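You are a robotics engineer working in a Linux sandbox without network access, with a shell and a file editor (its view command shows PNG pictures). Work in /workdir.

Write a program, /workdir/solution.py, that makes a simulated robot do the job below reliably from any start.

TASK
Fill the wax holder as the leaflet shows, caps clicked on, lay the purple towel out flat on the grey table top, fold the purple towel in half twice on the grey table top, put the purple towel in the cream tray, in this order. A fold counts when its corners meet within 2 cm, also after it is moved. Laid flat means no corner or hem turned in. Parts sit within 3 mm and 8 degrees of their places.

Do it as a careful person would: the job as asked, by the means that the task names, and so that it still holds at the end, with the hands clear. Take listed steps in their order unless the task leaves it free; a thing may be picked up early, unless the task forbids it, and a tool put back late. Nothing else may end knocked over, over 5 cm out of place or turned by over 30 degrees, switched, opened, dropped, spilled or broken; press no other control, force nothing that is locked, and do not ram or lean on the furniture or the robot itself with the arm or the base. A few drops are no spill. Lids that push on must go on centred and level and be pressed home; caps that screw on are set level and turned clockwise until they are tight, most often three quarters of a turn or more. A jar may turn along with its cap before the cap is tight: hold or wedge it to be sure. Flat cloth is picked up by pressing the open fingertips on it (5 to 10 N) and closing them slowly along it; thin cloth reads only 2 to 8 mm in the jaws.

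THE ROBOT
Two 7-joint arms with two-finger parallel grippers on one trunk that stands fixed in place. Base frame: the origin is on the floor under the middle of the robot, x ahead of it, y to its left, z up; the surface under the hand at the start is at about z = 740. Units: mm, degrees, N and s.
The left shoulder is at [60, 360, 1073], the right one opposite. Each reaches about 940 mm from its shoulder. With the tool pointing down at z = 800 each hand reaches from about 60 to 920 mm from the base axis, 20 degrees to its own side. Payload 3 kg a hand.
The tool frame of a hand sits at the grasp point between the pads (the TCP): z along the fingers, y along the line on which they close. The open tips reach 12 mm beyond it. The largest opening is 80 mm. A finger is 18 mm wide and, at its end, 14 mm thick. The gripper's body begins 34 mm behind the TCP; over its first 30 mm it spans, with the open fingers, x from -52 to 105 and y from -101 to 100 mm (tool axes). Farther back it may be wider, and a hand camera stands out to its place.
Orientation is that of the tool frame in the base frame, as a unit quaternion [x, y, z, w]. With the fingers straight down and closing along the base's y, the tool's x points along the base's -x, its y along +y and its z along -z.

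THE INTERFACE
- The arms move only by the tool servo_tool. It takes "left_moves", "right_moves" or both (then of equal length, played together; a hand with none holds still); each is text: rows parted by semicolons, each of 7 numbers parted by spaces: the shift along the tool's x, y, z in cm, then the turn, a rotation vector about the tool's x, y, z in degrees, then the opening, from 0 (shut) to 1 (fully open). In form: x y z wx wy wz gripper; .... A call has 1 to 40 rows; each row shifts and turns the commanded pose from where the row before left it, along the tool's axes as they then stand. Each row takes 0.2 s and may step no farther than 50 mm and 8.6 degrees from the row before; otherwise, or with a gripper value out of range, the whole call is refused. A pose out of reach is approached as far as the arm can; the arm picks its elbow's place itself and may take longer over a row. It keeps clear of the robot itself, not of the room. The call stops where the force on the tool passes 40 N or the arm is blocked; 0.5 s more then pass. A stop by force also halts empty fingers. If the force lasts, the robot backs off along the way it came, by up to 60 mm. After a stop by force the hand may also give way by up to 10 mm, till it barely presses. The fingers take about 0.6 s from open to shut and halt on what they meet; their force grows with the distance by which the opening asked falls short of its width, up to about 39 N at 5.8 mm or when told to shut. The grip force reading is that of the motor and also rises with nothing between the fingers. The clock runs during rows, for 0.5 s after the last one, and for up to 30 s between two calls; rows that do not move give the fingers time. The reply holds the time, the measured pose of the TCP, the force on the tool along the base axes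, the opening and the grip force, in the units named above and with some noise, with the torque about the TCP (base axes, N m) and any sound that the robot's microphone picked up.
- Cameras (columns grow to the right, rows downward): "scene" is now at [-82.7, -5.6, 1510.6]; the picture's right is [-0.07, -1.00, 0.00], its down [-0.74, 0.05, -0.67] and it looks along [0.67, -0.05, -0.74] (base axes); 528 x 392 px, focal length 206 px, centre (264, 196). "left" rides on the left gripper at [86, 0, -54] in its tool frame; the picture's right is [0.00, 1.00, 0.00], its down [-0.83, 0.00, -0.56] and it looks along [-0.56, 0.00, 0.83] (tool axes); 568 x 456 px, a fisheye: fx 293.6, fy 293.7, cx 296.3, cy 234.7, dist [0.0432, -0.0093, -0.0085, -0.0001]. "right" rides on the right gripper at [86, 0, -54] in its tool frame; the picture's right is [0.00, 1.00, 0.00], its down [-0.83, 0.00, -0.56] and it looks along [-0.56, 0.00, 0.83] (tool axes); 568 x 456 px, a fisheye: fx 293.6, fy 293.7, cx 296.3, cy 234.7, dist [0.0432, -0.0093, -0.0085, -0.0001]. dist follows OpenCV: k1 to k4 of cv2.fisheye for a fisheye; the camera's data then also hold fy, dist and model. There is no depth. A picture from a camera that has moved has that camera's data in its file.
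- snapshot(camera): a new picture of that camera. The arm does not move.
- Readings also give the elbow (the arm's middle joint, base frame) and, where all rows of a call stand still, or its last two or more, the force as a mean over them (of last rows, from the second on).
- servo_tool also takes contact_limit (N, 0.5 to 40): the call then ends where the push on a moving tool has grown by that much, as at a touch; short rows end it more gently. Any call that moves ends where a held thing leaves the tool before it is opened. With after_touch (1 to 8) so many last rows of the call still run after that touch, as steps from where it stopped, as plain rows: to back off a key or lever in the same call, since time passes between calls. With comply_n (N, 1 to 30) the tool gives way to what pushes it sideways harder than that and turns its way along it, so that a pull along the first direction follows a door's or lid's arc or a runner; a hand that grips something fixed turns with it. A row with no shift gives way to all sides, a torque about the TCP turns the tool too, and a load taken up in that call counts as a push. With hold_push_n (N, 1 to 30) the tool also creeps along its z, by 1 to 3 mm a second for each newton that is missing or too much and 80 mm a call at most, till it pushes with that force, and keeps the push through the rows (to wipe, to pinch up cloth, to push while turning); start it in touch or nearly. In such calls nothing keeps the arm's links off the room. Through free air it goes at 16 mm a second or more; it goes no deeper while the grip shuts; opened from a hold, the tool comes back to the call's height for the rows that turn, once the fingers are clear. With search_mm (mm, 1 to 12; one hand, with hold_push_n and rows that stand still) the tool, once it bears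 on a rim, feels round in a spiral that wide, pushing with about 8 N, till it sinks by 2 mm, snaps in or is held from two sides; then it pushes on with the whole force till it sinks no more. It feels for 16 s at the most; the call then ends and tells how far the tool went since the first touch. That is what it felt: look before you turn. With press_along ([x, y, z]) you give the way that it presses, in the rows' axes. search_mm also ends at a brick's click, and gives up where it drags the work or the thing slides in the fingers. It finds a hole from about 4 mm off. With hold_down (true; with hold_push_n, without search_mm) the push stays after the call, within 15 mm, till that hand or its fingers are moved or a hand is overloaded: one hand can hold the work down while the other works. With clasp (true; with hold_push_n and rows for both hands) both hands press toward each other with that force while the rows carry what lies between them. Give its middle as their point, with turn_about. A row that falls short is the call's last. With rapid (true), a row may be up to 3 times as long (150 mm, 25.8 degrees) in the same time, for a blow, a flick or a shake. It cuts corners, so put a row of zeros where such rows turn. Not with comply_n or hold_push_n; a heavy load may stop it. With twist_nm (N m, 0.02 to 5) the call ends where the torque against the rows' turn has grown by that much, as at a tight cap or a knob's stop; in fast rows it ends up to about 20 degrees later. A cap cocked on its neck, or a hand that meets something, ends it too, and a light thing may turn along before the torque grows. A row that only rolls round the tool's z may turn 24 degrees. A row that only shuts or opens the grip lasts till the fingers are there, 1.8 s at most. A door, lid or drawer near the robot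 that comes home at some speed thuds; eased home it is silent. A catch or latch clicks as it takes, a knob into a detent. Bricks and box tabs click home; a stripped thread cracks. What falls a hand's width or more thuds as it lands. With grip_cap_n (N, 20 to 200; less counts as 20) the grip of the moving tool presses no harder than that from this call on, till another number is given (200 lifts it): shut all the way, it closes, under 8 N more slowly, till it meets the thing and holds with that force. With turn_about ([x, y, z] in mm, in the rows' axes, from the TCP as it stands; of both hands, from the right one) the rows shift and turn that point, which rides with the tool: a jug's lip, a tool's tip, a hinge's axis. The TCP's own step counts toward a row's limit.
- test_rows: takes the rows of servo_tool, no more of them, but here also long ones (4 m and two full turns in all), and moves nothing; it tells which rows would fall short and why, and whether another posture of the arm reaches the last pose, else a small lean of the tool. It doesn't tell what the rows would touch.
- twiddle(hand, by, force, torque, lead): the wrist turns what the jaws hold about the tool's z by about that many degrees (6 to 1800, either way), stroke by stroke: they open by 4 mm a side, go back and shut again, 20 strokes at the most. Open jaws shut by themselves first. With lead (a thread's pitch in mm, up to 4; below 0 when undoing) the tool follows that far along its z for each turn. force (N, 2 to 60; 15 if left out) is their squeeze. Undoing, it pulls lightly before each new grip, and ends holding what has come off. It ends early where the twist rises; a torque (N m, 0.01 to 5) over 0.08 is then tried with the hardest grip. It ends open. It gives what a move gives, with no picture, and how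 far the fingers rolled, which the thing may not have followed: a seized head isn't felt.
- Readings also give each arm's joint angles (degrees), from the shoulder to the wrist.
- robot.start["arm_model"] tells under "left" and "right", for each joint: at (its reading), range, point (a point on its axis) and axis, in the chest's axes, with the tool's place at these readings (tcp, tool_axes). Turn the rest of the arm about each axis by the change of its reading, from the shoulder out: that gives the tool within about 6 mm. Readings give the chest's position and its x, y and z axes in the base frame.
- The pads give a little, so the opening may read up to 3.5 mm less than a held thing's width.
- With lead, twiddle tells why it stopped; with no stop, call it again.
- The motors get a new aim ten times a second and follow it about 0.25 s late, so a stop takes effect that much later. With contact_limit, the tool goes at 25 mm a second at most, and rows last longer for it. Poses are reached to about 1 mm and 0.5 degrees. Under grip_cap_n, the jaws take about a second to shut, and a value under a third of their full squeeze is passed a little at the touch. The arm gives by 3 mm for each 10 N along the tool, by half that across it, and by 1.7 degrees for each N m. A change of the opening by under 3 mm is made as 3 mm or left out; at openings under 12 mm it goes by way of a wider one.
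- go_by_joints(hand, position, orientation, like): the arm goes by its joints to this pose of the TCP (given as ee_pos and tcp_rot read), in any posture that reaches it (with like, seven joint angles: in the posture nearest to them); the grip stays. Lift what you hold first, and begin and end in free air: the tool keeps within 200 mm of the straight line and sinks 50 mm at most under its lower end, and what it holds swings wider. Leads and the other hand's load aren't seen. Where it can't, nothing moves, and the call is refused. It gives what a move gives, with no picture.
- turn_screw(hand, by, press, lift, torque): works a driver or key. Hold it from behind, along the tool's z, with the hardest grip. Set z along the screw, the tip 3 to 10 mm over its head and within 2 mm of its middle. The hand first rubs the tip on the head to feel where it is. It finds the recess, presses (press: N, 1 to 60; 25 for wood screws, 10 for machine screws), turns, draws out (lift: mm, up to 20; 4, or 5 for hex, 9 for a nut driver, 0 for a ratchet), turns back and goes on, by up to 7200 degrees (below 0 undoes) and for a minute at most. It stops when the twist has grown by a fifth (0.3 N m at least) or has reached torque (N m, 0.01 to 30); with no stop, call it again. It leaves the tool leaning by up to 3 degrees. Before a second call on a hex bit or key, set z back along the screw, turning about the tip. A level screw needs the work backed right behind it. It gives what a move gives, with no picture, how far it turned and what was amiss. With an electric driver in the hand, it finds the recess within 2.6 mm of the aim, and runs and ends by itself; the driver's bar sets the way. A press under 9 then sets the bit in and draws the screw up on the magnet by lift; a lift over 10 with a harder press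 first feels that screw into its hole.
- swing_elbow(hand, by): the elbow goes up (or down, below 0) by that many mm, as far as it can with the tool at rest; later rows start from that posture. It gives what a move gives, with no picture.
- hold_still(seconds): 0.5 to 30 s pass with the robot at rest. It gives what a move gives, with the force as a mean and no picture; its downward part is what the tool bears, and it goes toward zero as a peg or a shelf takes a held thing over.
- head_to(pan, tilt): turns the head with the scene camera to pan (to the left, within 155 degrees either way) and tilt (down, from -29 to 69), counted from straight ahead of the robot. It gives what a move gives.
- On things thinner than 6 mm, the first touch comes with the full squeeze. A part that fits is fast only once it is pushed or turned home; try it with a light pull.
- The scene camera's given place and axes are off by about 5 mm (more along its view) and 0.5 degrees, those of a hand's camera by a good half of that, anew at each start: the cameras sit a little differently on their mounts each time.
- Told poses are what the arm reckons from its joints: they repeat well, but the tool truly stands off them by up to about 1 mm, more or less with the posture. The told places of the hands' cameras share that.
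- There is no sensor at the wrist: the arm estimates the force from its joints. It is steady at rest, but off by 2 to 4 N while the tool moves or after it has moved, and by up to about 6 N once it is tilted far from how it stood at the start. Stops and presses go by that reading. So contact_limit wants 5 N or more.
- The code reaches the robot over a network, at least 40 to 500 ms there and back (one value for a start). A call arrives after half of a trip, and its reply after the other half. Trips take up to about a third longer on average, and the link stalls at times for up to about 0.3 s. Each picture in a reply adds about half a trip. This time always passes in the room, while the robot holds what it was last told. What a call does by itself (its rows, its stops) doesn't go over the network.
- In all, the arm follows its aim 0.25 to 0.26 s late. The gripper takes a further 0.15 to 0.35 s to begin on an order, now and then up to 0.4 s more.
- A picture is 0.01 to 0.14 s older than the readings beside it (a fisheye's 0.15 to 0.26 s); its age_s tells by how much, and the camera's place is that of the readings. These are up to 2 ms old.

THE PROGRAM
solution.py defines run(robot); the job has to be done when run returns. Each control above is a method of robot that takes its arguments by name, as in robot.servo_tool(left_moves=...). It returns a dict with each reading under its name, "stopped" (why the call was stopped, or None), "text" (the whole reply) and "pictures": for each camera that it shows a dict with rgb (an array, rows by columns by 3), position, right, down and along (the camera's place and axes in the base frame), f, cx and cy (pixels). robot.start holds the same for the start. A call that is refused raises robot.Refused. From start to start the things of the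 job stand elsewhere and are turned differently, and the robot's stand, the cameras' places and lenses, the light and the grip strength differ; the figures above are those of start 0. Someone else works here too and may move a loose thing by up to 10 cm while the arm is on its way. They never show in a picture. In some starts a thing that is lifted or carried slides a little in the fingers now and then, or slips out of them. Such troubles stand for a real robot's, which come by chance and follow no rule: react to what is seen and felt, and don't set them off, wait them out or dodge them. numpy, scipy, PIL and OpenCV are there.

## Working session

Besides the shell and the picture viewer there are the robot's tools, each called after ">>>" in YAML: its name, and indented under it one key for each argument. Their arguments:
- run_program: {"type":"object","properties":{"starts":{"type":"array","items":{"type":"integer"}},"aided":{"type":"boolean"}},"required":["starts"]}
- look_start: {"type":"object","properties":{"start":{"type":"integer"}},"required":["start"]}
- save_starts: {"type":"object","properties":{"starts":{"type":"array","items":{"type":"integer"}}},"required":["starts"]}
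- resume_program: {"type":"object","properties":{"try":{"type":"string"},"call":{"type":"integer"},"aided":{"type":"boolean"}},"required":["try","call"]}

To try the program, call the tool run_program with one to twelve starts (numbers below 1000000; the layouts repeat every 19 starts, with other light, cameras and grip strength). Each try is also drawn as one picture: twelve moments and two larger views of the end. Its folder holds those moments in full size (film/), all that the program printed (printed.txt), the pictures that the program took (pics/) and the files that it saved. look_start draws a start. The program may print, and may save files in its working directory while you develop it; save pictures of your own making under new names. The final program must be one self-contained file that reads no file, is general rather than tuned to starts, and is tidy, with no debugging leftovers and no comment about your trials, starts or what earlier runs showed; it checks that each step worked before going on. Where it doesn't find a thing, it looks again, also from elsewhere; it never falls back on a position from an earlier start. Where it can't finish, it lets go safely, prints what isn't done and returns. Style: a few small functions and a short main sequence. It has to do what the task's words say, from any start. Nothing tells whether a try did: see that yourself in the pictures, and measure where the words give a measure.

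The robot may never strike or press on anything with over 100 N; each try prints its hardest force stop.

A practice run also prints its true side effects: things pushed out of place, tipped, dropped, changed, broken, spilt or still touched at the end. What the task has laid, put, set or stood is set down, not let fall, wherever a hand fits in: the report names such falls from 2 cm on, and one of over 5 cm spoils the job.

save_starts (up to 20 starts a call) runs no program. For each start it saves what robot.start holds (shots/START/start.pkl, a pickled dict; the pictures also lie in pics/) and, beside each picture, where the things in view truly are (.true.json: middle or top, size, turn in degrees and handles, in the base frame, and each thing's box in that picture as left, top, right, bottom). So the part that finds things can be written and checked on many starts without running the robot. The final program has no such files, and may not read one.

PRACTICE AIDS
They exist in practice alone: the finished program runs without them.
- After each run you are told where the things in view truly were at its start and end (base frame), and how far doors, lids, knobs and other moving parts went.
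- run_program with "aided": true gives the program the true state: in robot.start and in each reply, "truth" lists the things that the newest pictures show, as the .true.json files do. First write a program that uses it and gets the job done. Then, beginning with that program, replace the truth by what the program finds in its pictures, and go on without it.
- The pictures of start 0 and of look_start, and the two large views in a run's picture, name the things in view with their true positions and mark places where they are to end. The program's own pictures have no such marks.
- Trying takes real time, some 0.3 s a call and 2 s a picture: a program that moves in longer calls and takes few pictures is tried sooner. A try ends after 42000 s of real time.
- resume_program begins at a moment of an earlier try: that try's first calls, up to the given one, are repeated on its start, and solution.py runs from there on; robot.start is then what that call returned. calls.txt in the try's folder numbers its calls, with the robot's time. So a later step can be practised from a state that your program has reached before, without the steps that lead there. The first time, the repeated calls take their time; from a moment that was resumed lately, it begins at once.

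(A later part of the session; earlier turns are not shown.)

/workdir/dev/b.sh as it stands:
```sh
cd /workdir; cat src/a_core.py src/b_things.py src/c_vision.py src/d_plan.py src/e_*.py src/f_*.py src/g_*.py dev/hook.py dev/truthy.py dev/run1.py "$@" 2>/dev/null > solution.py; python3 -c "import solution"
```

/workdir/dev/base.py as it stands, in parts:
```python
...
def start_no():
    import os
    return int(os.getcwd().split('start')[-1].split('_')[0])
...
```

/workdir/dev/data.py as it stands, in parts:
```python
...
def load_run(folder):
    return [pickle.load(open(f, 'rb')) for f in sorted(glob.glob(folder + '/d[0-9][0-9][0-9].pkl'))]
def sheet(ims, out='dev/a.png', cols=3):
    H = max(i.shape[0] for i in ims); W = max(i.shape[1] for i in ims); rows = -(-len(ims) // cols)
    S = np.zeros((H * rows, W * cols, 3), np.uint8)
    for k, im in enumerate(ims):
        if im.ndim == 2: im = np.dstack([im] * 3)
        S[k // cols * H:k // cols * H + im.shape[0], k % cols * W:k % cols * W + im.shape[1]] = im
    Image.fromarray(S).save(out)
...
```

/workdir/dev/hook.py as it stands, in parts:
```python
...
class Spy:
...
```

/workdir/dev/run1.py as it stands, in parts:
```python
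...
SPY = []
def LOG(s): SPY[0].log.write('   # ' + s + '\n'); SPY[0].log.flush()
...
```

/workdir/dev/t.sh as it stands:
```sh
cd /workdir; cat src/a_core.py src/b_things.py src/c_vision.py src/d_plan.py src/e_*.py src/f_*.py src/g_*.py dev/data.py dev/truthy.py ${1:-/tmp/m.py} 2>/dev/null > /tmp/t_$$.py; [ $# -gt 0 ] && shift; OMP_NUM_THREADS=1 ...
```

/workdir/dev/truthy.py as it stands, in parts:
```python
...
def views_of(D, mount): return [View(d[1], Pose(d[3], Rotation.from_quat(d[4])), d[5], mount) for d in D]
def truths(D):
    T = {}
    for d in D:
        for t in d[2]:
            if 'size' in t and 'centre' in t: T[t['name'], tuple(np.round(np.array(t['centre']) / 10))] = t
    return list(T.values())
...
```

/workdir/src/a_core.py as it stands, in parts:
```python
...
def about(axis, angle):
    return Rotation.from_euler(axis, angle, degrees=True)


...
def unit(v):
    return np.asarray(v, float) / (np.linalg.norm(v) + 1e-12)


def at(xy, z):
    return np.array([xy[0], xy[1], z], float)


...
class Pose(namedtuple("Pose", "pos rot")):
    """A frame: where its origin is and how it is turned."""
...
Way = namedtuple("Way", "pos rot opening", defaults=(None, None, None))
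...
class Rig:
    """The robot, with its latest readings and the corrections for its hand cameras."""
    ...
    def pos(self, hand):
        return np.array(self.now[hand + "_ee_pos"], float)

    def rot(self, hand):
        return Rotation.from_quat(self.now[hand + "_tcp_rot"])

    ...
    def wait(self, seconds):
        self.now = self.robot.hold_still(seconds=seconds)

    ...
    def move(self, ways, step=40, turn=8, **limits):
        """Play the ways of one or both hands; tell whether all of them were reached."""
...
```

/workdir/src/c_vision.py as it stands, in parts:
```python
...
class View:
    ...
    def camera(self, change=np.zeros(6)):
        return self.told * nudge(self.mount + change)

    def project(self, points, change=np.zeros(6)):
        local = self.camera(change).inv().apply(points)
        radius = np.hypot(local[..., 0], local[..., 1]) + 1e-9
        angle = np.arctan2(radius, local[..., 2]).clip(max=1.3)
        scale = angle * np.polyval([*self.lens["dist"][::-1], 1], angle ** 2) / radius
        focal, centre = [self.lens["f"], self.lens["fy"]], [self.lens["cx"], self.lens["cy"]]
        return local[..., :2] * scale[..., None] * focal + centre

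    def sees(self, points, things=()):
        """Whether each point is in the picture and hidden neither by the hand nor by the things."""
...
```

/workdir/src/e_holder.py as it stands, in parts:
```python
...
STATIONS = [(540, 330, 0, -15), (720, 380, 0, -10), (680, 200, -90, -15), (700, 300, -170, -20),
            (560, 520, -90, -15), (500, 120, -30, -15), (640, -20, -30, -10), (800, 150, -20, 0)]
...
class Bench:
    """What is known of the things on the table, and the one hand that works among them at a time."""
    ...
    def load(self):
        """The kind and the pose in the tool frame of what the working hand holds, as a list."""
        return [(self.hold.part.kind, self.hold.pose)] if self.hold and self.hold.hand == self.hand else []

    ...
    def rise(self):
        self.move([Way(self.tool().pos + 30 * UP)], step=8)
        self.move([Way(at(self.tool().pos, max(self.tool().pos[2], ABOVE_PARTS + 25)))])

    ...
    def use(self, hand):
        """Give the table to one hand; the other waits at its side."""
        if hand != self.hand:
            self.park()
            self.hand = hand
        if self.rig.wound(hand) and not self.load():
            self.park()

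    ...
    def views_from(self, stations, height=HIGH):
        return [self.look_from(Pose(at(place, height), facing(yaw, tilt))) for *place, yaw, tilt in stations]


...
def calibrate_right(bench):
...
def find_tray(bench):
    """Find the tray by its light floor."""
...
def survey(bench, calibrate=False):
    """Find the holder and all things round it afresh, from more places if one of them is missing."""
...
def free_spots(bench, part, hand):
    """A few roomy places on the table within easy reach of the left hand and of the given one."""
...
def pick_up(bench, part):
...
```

```bash
cd /workdir && grep "search" runs/036_start139/log.txt | tail -12 | cut -c1-120; grep "search" runs/036_start145/log.txt | tail -8 | cut -c1-120; cat > /tmp/m.py <<'E'
ims=[]
for run, ks in (('036_start139',(39,40,41,42)),('036_start145',(43,44,45,46))):
  D = load_run('runs/'+run)
  for k in ks:
    d=D[k-1]; v = views_of([d], d[6])[0]
    caps=[t for t in d[2] if t['name']=='cartridge cap' and t['centre'][2]<800]
    if k==ks[0]: print(caps)
    im=v.rgb.clip(0,255).astype(np.uint8)
    if caps:
        p=v.project(np.array([caps[0]['centre']],float))[0].astype(int)
        im=np.pad(im,((60,60),(60,60),(0,0)))[p[1]:p[1]+120,p[0]:p[0]+120]
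        ims.append(cv2.resize(im,None,fx=2.6,fy=2.6,interpolation=cv2.INTER_CUBIC)[::-1,::-1])
sheet(ims,cols=4)
E
sh dev/t.sh
```

```text
   # search 6.2s yellow cartridge [550.7,377.8,740.0] y97 t0 sc 0.47
   # search 2.4s oil bottle [645.0,166.6,740.0] y26 t0 sc 0.58
   # search 2.4s talc shaker [367.8,533.1,740.0] y2 t0 sc 0.76
   # search 1.7s cartridge cap [544.7,235.3,740.0] y-35 t0 sc 0.98
   # search 1.6s cartridge cap [699.5,281.2,740.0] y-64 t0 sc 0.95
   # search 1.5s talc cap [544.0,551.8,740.0] y-0 t0 sc 0.97
   # search 0.3s leaflet [861.0,170.7,740.0] y2 t0 sc 0.55
   # search 2.9s holder [354.7,376.4,740.0] y0 t0 sc 0.21
   # search 0.5s leaflet [861.2,170.6,740.0] y2 t0 sc 0.49
   # search 5.6s holder [366.9,387.8,740.0] y-90 t0 sc 0.64
   # search 0.8s cartridge cap [544.4,235.0,740.0] y-36 t0 sc 0.94
   # search 0.9s cartridge cap [321.7,-324.2,740.0] y-90 t0 sc 0.36
   # search 0.5s leaflet [809.8,15.3,740.0] y-1 t0 sc 0.49
   # search 4.8s holder [448.3,164.3,740.0] y-1 t0 sc 0.66
   # search 0.7s cartridge cap [624.2,124.5,740.0] y-76 t0 sc 0.97
   # search 0.8s cartridge cap [292.4,192.6,762.0] y-76 t90 sc 0.22
   # search 0.4s leaflet [809.6,12.7,740.0] y-1 t0 sc 0.47
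   # search 3.1s holder [447.9,164.4,740.0] y-1 t0 sc 0.67
   # search 0.5s cartridge cap [623.9,124.5,740.0] y-76 t0 sc 0.97
   # search 0.5s cartridge cap [717.3,-180.1,740.0] y-36 t0 sc 0.25
[{'name': 'cartridge cap', 'centre': [543.0, 235.0, 753.0], 'size': [44.0, 23.0, 26.0], 'yaw': -35.0, 'tilt': 0, 'foot_top_z': [740.0, 766.0]}, {'name': 'cartridge cap', 'centre': [637.0, 373.0, 753.0], 'size': [44.0, 23.0, 26.0], 'yaw': -161.0, 'tilt': 180, 'foot_top_z': [740.0, 766.0]}]
[{'name': 'cartridge cap', 'centre': [822.0, 318.0, 753.0], 'size': [44.0, 23.0, 26.0], 'yaw': -5.0, 'tilt': 180, 'foot_top_z': [740.0, 766.0]}, {'name': 'cartridge cap', 'centre': [625.0, 125.0, 753.0], 'size': [44.0, 23.0, 26.0], 'yaw': -76.0, 'tilt': 0, 'foot_top_z': [740.0, 766.0]}]
```

View /workdir/dev/a.png

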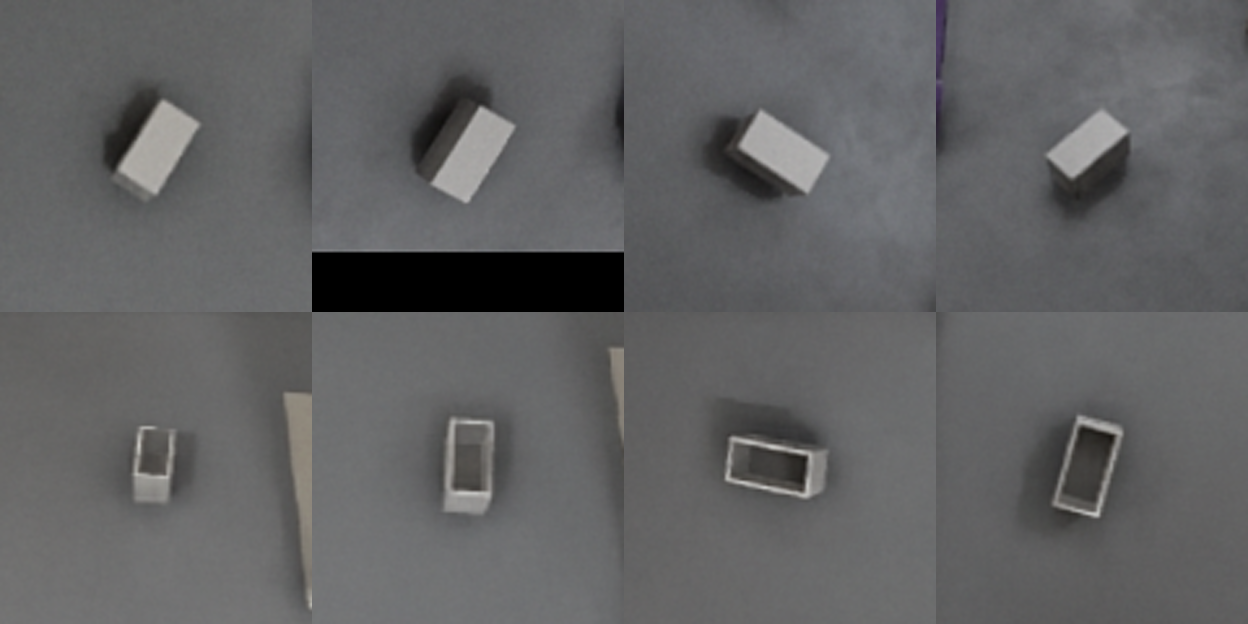

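```bash
cd /workdir && grep -H "SLID\|slipped" runs/0[23]*/printed.txt | cut -c1-120; for r in 034_start116 034_start118; do grep -n "slipped" -B12 runs/$r/log.txt | grep "fit\|choose" | tail -2 | cut -c1-150; grep -n "slipped" -A80 runs/$r/log.txt | grep "search\|choose" | cut -c1-150 | head -8; tail -2 runs/$r/printed.txt; done; ls runs | tr '\n' ' ' | cut -c1-1500
```

```text
runs/029_start100/printed.txt:oil bottle SLID [-0.3,-0.0,2.0] tilt 0
runs/029_start102/printed.txt:pink cartridge SLID [-2.1,0.2,0.7] tilt 0
runs/029_start102/printed.txt:talc shaker SLID [1.3,2.0,0.1] tilt 0
runs/029_start102/printed.txt:oil bottle SLID [2.3,0.6,0.2] tilt 1
runs/029_start102/printed.txt:talc cap SLID [-1.7,1.0,-0.7] tilt 0
runs/029_start102/printed.txt:cartridge cap SLID [-2.3,-0.1,-0.4] tilt 0
runs/030_start107/printed.txt:oil bottle SLID [0.4,-0.4,4.4] tilt 0
runs/033_start100/printed.txt:SLID talc shaker [-0.1,-0.2,0.7] [-0.0,1.7,0.0]
runs/034_start116/printed.txt:looking again: the part slipped out
runs/034_start118/printed.txt:SLID pink cartridge [0.1,-0.2,4.6] [0.1,0.6,0.0]
runs/034_start118/printed.txt:SLID talc shaker [1.2,-0.2,-1.7] [0.2,0.2,0.1]
runs/034_start118/printed.txt:SLID cartridge cap [-8.2,0.7,1.9] [0.0,-0.4,0.0]
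runs/034_start118/printed.txt:looking again: the part slipped out
runs/036_start139/printed.txt:SLID oil bottle [-0.0,0.0,3.1] [0.0,0.0,0.0]
runs/036_start139/printed.txt:looking again: the part slipped out
runs/036_start141/printed.txt:SLID talc cap [0.5,0.0,3.0] [0.0,0.0,0.0]
runs/036_start145/printed.txt:looking again: the part slipped out
runs/038_start147/printed.txt:    raise Surprise("the towel slipped out")
runs/038_start147/printed.txt:<run_path>.Surprise: the towel slipped out
569-   # fit talc shaker -> [555.7,287.0,740.0] y19 t0 d[0.7,0.2,0.0] sc 0.70 n108
575-   # fit talc shaker -> [555.9,286.6,741.0] y18 t1 d[0.1,-0.4,1.0] sc 0.71 n96
FAILED the talc shaker is not in its place
placed 2 real 517
FAILED the cartridge cap can't be reached
placed 5 real 286
002_start0 003_start0 004_start0 005_start0 006_start0 007_start0 008_start0 009_start0 010_start0 011_start0 012_start0 013_start0 014_start0 015_start0 016_start0 017_start0 018_start0 019_start0 020_start0 021_start0 022_start0 023_start0 024_start0 025_start0 026_start0 027_start0 028_start0 029_start100 029_start101 029_start102 029_start103 030_start101 030_start103 030_start104 030_start105 030_start106 030_start107 030_start108 030_start109 031_start2 032_start100 033_start100 034_start114 034_start116 034_start118 034_start120 035_start116 035_start120 035_start131 036_start133 036_start134 036_start136 036_start137 036_start139 036_start140 036_start141 036_start143 036_start145 036_start147 037_start147 038_start147 039_start147 040_start147 041_start147 042_start147 043_start147 044_start147 045_start147 046_start147 047_start147 
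```

```bash
cd /workdir && cat > dev/drop.py <<'E'
RNG = np.random.default_rng(5)
def drop(bench):
    """dev: let the held part fall on the way"""
    rig, hand = bench.rig, bench.hand
    t = bench.tool(); bench.move([Way(at(t.pos, 925))])
    spots = free_spots(bench, bench.hold.part, hand); goal = spots[RNG.integers(len(spots))] if spots else t.pos[:2] + [40, 0]
    d = unit(at(np.array([bench.corner[0] + 250, 200]) - goal, 0) + RNG.normal(0, 60, 3) * [1, 1, 0])
    tool = Pose(at(goal, 925) - 130 * d, t.rot)
    bench.move([Way(tool.pos)])
    bench.hold = None
    lean = t.rot * about('y', RNG.uniform(-35, 35))
    rig.move({hand: [Way(tool.pos + 30 * d, lean), Way(tool.pos + 190 * d, lean, 80)]}, step=30)
    rig.wait(2)
E
cat > dev/x4.py <<'E'
def run(robot):
    global RNG
    SPY.append(Spy(robot)); rig = Rig(SPY[0]); bench = Bench(rig); RNG = np.random.default_rng(start_no())
    survey(bench, calibrate=True); calibrate_right(bench); find_tray(bench)
    for part in bench.parts[::-1]:
        try:
            pick_up(bench, part); drop(bench)
        except (Failed, Surprise) as e: print(part.kind.name, repr(e)); bench.hold = None; bench.rise()
    bench.use('left'); LOG('FALLEN'); k = SPY[0].k
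    bench.views_from(STATIONS)
    tp = lambda p: None if p is None else (p.pos, p.rot.as_quat())
    pickle.dump((bench.corner, tp(bench.holder), tp(bench.leaflet), tp(bench.tray), rig.mount, SPY[0].n, k), open('state.pkl', 'wb'))
E
sh dev/b.sh dev/drop.py dev/x4.py
```

```text
(no output)
```

>>> run_program:
  starts: [152,155,157,160,163,165]
  aided: true

```text
start 152: the program ran to its end; ended at 324 s after 144 calls; force stops 0; side effects: wx rose on the floor; wx oil on the floor; wx talc on the floor; wx oil was dropped, not set down; wx talc was dropped, not set down; wx honey was dropped, not set down; picture: runs/048_start152/film.png
truly, at the start (base frame, mm): wooden holder middle [481.0, 319.0, 757.0], turned -90.0 degrees; yellow wax cartridge middle [759.0, 122.0, 800.0], turned 152.0 degrees; pink wax cartridge middle [592.0, 348.0, 800.0], turned -95.0 degrees; green oil bottle middle [751.0, 357.0, 788.0], turned -103.0 degrees; blue talc shaker middle [667.0, 192.0, 780.0], turned 85.0 degrees; cartridge cap middle [614.0, 282.0, 753.0], turned -4.0 degrees; cartridge cap middle [600.0, 142.0, 753.0], turned -19.0 degrees; talc cap middle [625.0, 460.0, 748.0], turned -159.0 degrees; purple towel middle [575.0, -109.0, 766.0], its own corners [[517.0, -181.0, 743.0], [609.0, -105.0, 742.0], [653.0, 21.0, 756.0], [438.0, -98.0, 744.0]], 27% lying open; grey table top top [760.0, -50.0, 740.0], turned -90.0 degrees; cream tray inside top [565.0, -385.0, 744.0], turned -90.0 degrees; cream tray middle [565.0, -385.0, 754.0], turned -90.0 degrees
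truly, at the end (base frame, mm): wooden holder middle [481.0, 319.0, 757.0], turned -90.0 degrees; yellow wax cartridge middle [752.0, 453.0, 751.0], turned 169.0 degrees; pink wax cartridge middle [442.0, 840.0, 11.0], turned -164.0 degrees; cartridge cap middle [719.0, 357.0, 751.0], turned 100.0 degrees; cartridge cap middle [600.0, 142.0, 753.0], turned -19.0 degrees; talc cap middle [655.0, 542.0, 762.0], turned 149.0 degrees; purple towel middle [575.0, -109.0, 766.0], its own corners [[517.0, -181.0, 743.0], [609.0, -105.0, 742.0], [653.0, 21.0, 756.0], [438.0, -98.0, 744.0]], 27% lying open; grey table top top [760.0, -50.0, 740.0], turned -90.0 degrees; cream tray inside top [565.0, -385.0, 744.0], turned -90.0 degrees; waxing leaflet middle [933.0, 91.0, 873.0], turned -82.0 degrees; cream tray middle [565.0, -385.0, 754.0], turned -90.0 degrees
cartridge cap Surprise('the hand did not arrive')

start 155: the program ran to its end; ended at 275 s after 139 calls; force stops 0; side effects: wx honey cap on the floor; wx rose on the floor; wx talc on the floor; picture: runs/048_start155/film.png
truly, at the start (base frame, mm): wooden holder middle [683.0, 332.0, 757.0], turned 180.0 degrees; yellow wax cartridge middle [648.0, 213.0, 800.0], turned 64.0 degrees; pink wax cartridge middle [575.0, 416.0, 800.0], turned 74.0 degrees; green oil bottle middle [639.0, 540.0, 788.0], turned -2.0 degrees; blue talc shaker middle [744.0, 202.0, 780.0], turned -41.0 degrees; cartridge cap middle [826.0, 214.0, 753.0], turned -140.0 degrees; cartridge cap middle [563.0, 168.0, 753.0], turned -81.0 degrees; talc cap middle [824.0, 387.0, 748.0], turned 146.0 degrees; purple towel middle [628.0, -24.0, 770.0], its own corners [[558.0, -80.0, 743.0], [665.0, -28.0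, 744.0], [741.0, 82.0, 754.0], [500.0, 17.0, 744.0]], 27% lying open; grey table top top [810.0, 0.0, 740.0], turned -90.0 degrees; cream tray inside top [615.0, -335.0, 744.0], turned -90.0 degrees; cream tray middle [615.0, -335.0, 754.0], turned -90.0 degrees
truly, at the end (base frame, mm): wooden holder middle [683.0, 332.0, 757.0], turned 180.0 degrees; yellow wax cartridge middle [478.0, 492.0, 751.0], turned 145.0 degrees; pink wax cartridge middle [442.0, 491.0, 11.0], turned -139.0 degrees; green oil bottle middle [682.0, 597.0, 757.0], turned -62.0 degrees; cartridge cap middle [563.0, 168.0, 753.0], turned -81.0 degrees; purple towel middle [628.0, -24.0, 770.0], its own corners [[558.0, -80.0, 743.0], [665.0, -28.0, 744.0], [741.0, 82.0, 754.0], [500.0, 17.0, 744.0]], 27% lying open; grey table top top [810.0, 0.0, 740.0], turned -90.0 degrees; cream tray inside top [615.0, -335.0, 744.0], turned -90.0 degrees; waxing leaflet middle [995.0, 106.0, 873.0], turned -85.0 degrees; cream tray middle [615.0, -335.0, 754.0], turned -90.0 degrees
cartridge cap Failed("the cartridge cap can't be reached")

start 157: the program ran to its end; ended at 266 s after 139 calls; force stops 0; side effects: none; picture: runs/048_start157/film.png
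truly, at the start (base frame, mm): wooden holder middle [491.0, 291.0, 757.0], turned -64.0 degrees; yellow wax cartridge middle [608.0, 157.0, 800.0], turned -6.0 degrees; pink wax cartridge middle [742.0, 61.0, 800.0], turned -97.0 degrees; green oil bottle middle [549.0, 69.0, 788.0], turned 17.0 degrees; blue talc shaker middle [415.0, 141.0, 780.0], turned -137.0 degrees; cartridge cap middle [674.0, 78.0, 753.0], turned -85.0 degrees; cartridge cap middle [629.0, 361.0, 753.0], turned 85.0 degrees; talc cap middle [809.0, 328.0, 748.0], turned -159.0 degrees; purple towel middle [550.0, -185.0, 767.0], its own corners [[502.0, -264.0, 743.0], [585.0, -186.0, 743.0], [636.0, -62.0, 755.0], [418.0, -161.0, 745.0]], 26% lying open; grey table top top [710.0, -150.0, 740.0], turned -90.0 degrees; cream tray inside top [515.0, -485.0, 744.0], turned -90.0 degrees
truly, at the end (base frame, mm): wooden holder middle [491.0, 291.0, 757.0], turned -64.0 degrees; yellow wax cartridge middle [682.0, 428.0, 762.0], turned 176.0 degrees; pink wax cartridge middle [738.0, 61.0, 751.0], turned -91.0 degrees; green oil bottle middle [419.0, -54.0, 757.0], turned 25.0 degrees; blue talc shaker middle [451.0, 25.0, 780.0], turned -137.0 degrees; cartridge cap middle [658.0, 81.0, 753.0], turned -121.0 degrees; cartridge cap middle [684.0, 280.0, 751.0], turned -66.0 degrees; talc cap middle [798.0, 463.0, 749.0], turned -118.0 degrees; purple towel middle [550.0, -185.0, 767.0], its own corners [[502.0, -264.0, 743.0], [585.0, -186.0, 743.0], [636.0, -62.0, 755.0], [418.0, -161.0, 745.0]], 26% lying open; grey table top top [710.0, -150.0, 740.0], turned -90.0 degrees; cream tray inside top [515.0, -485.0, 744.0], turned -90.0 degrees; waxing leaflet middle [908.0, -22.0, 873.0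], turned -91.0 degrees; cream tray middle [515.0, -485.0, 754.0], turned -90.0 degrees
cartridge cap Failed("the cartridge cap can't be reached")
pink cartridge Surprise('the part slipped out')

start 160: the program ran to its end; ended at 314 s after 152 calls; force stops 0; side effects: wx rose on the floor; picture: runs/048_start160/film.png
truly, at the start (base frame, mm): wooden holder middle [625.0, 268.0, 757.0], turned 163.0 degrees; yellow wax cartridge middle [762.0, 199.0, 800.0], turned 17.0 degrees; pink wax cartridge middle [770.0, 124.0, 800.0], turned 64.0 degrees; green oil bottle middle [787.0, 475.0, 788.0], turned -71.0 degrees; blue talc shaker middle [633.0, 405.0, 780.0], turned 47.0 degrees; cartridge cap middle [747.0, 306.0, 753.0], turned 80.0 degrees; cartridge cap middle [918.0, 272.0, 753.0], turned 3.0 degrees; talc cap middle [586.0, 77.0, 748.0], turned 122.0 degrees; purple towel middle [681.0, -72.0, 769.0], its own corners [[637.0, -151.0, 743.0], [716.0, -71.0, 743.0], [747.0, 61.0, 754.0], [556.0, -68.0, 744.0]], 25% lying open; grey table top top [860.0, -50.0, 740.0], turned -90.0 degrees; cream tray inside top [665.0, -385.0, 744.0], turned -90.0 degrees; cream tray middle [665.0, -385.0, 754.0], turned -90.0 degrees
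truly, at the end (base frame, mm): wooden holder middle [625.0, 269.0, 757.0], turned 163.0 degrees; yellow wax cartridge middle [617.0, 140.0, 751.0], turned -49.0 degrees; pink wax cartridge middle [175.0, 52.0, 78.0], turned -127.0 degrees; green oil bottle middle [605.0, 593.0, 788.0], turned -71.0 degrees; blue talc shaker middle [838.0, 152.0, 762.0], turned -171.0 degrees; cartridge cap middle [746.0, 641.0, 751.0], turned -87.0 degrees; cartridge cap middle [918.0, 272.0, 753.0], turned 3.0 degrees; talc cap middle [639.0, 629.0, 749.0], turned -115.0 degrees; purple towel middle [681.0, -72.0, 769.0], its own corners [[637.0, -151.0, 743.0], [716.0, -71.0, 743.0], [747.0, 61.0, 754.0], [556.0, -68.0, 744.0]], 25% lying open; grey table top top [860.0, -50.0, 740.0], turned -90.0 degrees; cream tray inside top [665.0, -385.0, 744.0], turned -90.0 degrees; waxing leaflet middle [1093.0, 67.0, 873.0], turned -84.0 degrees; cream tray middle [665.0, -385.0, 754.0], turned -90.0 degrees
cartridge cap Surprise('the hand did not arrive')

start 163: the program ran to its end; ended at 265 s after 139 calls; force stops 0; side effects: none; picture: runs/048_start163/film.png
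truly, at the start (base frame, mm): wooden holder middle [577.0, 380.0, 757.0], turned 74.0 degrees; yellow wax cartridge middle [858.0, 294.0, 800.0], turned -14.0 degrees; pink wax cartridge middle [631.0, 234.0, 800.0], turned 77.0 degrees; green oil bottle middle [624.0, 552.0, 788.0], turned 77.0 degrees; blue talc shaker middle [530.0, 541.0, 780.0], turned -76.0 degrees; cartridge cap middle [865.0, 204.0, 753.0], turned 161.0 degrees; cartridge cap middle [693.0, 381.0, 753.0], turned 105.0 degrees; talc cap middle [780.0, 394.0, 748.0], turned -166.0 degrees; purple towel middle [600.0, 13.0, 767.0], its own corners [[545.0, -63.0, 743.0], [637.0, 16.0, 742.0], [686.0, 140.0, 756.0], [466.0, 31.0, 745.0]], 27% lying open; grey table top top [810.0, 50.0, 740.0], turned -90.0 degrees; cream tray inside top [615.0, -285.0, 744.0], turned -90.0 degrees; cream tray middle [615.0, -285.0, 754.0], turned -90.0 degrees
truly, at the end (base frame, mm): wooden holder middle [577.0, 380.0, 757.0], turned 74.0 degrees; yellow wax cartridge middle [787.0, 315.0, 751.0], turned 49.0 degrees; pink wax cartridge middle [687.0, 588.0, 751.0], turned -150.0 degrees; green oil bottle middle [776.0, 432.0, 788.0], turned 61.0 degrees; blue talc shaker middle [818.0, 381.0, 780.0], turned -66.0 degrees; cartridge cap middle [865.0, 204.0, 753.0], turned 161.0 degrees; cartridge cap middle [882.0, 385.0, 751.0], turned 179.0 degrees; talc cap middle [702.0, 363.0, 748.0], turned 109.0 degrees; purple towel middle [600.0, 13.0, 767.0], its own corners [[545.0, -63.0, 743.0], [637.0, 16.0, 742.0], [686.0, 140.0, 756.0], [466.0, 31.0, 745.0]], 27% lying open; grey table top top [810.0, 50.0, 740.0], turned -90.0 degrees; cream tray inside top [615.0, -285.0, 744.0], turned -90.0 degrees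; waxing leaflet middle [1032.0, 148.0, 873.0], turned -84.0 degrees; cream tray middle [615.0, -285.0, 754.0], turned -90.0 degrees
cartridge cap Failed("the cartridge cap can't be reached")

start 165: the program ran to its end; ended at 301 s after 141 calls; force stops 0; side effects: wx rose on the floor; wx talc cap on the floor; picture: runs/048_start165/film.png
truly, at the start (base frame, mm): wooden holder middle [492.0, 270.0, 757.0], turned -67.0 degrees; yellow wax cartridge middle [788.0, 397.0, 800.0], turned 38.0 degrees; pink wax cartridge middle [626.0, 200.0, 800.0], turned -89.0 degrees; green oil bottle middle [683.0, 386.0, 788.0], turned 30.0 degrees; blue talc shaker middle [759.0, 37.0, 780.0], turned -96.0 degrees; cartridge cap middle [618.0, 69.0, 753.0], turned 160.0 degrees; cartridge cap middle [684.0, 127.0, 753.0], turned -116.0 degrees; talc cap middle [700.0, 275.0, 748.0], turned 158.0 degrees; purple towel middle [587.0, -129.0, 770.0], its own corners [[518.0, -179.0, 743.0], [623.0, -124.0, 744.0], [696.0, -17.0, 757.0], [454.0, -90.0, 744.0]], 26% lying open; grey table top top [760.0, -100.0, 740.0], turned -90.0 degrees; cream tray inside top [565.0, -435.0, 744.0], turned -90.0 degrees; cream tray middle [565.0, -435.0, 754.0], turned -90.0 degrees; waxing leaflet middle [949.0, 44.0, 873.0], turned -89.0 degrees
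truly, at the end (base frame, mm): wooden holder middle [492.0, 270.0, 757.0], turned -67.0 degrees; yellow wax cartridge middle [529.0, 23.0, 751.0], turned 96.0 degrees; pink wax cartridge middle [152.0, 455.0, 11.0], turned 18.0 degrees; green oil bottle middle [566.0, 550.0, 757.0], turned 74.0 degrees; blue talc shaker middle [819.0, 215.0, 780.0], turned -97.0 degrees; cartridge cap middle [426.0, 465.0, 753.0], turned 166.0 degrees; cartridge cap middle [684.0, 127.0, 753.0], turned -116.0 degrees; talc cap middle [541.0, 592.0, 8.0], turned -139.0 degrees; purple towel middle [587.0, -129.0, 770.0], its own corners [[518.0, -179.0, 743.0], [623.0, -124.0, 744.0], [696.0, -17.0, 757.0], [454.0, -90.0, 744.0]], 26% lying open; grey table top top [760.0, -100.0, 740.0], turned -90.0 degrees; cream tray inside top [565.0, -435.0, 744.0], turned -90.0 degrees; waxing leaflet middle [949.0, 44.0, 873.0], turned -89.0 degrees; cream tray middle [565.0, -435.0, 754.0], turned -90.0 degrees
cartridge cap Failed("the cartridge cap can't be reached")
```

```bash
cd /workdir && cat > dev/fallen.py <<'E'
def fallen_run(s):
    st = pickle.load(open('runs/048_start%d/state.pkl' % s, 'rb')); D = load_run('runs/048_start%d' % s)[st[6]:]
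    V = views_of(D, st[4]['left']); b = Bench(None)
    P = lambda p: Pose(p[0], Rotation.from_quat(p[1]))
    b.corner = st[0]; b.holder, b.leaflet, b.tray = map(P, st[1:4])
    return b, V, [t for t in truths(D) if t['centre'][2] > 700]
E
cat dev/fallen.py - > /tmp/m.py <<'E'
ims=[]
for s in (152,155,157,160,163,165):
    b,V,T=fallen_run(s)
    for t in T:
        if 'cap' in t['name'] and (t['tilt']>5 or 'talc' in t['name']):
            print(s,t['name'],t['centre'],t['yaw'],t['tilt'],t['size'])
            c=np.array([t['centre']],float)
            vs=sorted([v for v in V if v.sees(c)[0]],key=lambda v:np.linalg.norm(v.camera().pos-c[0]))[:6]
            row=[]
            for v in vs:
                p=v.project(c)[0].astype(int); im=np.pad(v.rgb.clip(0,255).astype(np.uint8),((40,40),(40,40),(0,0)))[p[1]:p[1]+80,p[0]:p[0]+80]
                row.append(cv2.resize(im,None,fx=1.6,fy=1.6,interpolation=cv2.INTER_CUBIC))
            ims+=row+[row[0]*0]*(6-len(row))
sheet(ims,cols=12)
E
sh dev/t.sh
```

```text
152 cartridge cap [719.0, 357.0, 751.0] 100.0 90 [44.0, 23.0, 26.0]
152 talc cap [655.0, 542.0, 762.0] 149.0 90 [44.0, 44.0, 17.0]
155 talc cap [506.0, 632.0, 748.0] 158.0 0 [44.0, 44.0, 17.0]
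157 cartridge cap [684.0, 280.0, 751.0] -66.0 90 [44.0, 23.0, 26.0]
157 talc cap [798.0, 463.0, 749.0] -118.0 180 [44.0, 44.0, 17.0]
160 cartridge cap [746.0, 641.0, 751.0] -87.0 90 [44.0, 23.0, 26.0]
160 talc cap [639.0, 629.0, 749.0] -115.0 180 [44.0, 44.0, 17.0]
163 cartridge cap [882.0, 385.0, 751.0] 179.0 90 [44.0, 23.0, 26.0]
163 talc cap [702.0, 363.0, 748.0] 109.0 0 [44.0, 44.0, 17.0]
165 cartridge cap [426.0, 465.0, 753.0] 166.0 180 [44.0, 23.0, 26.0]
```

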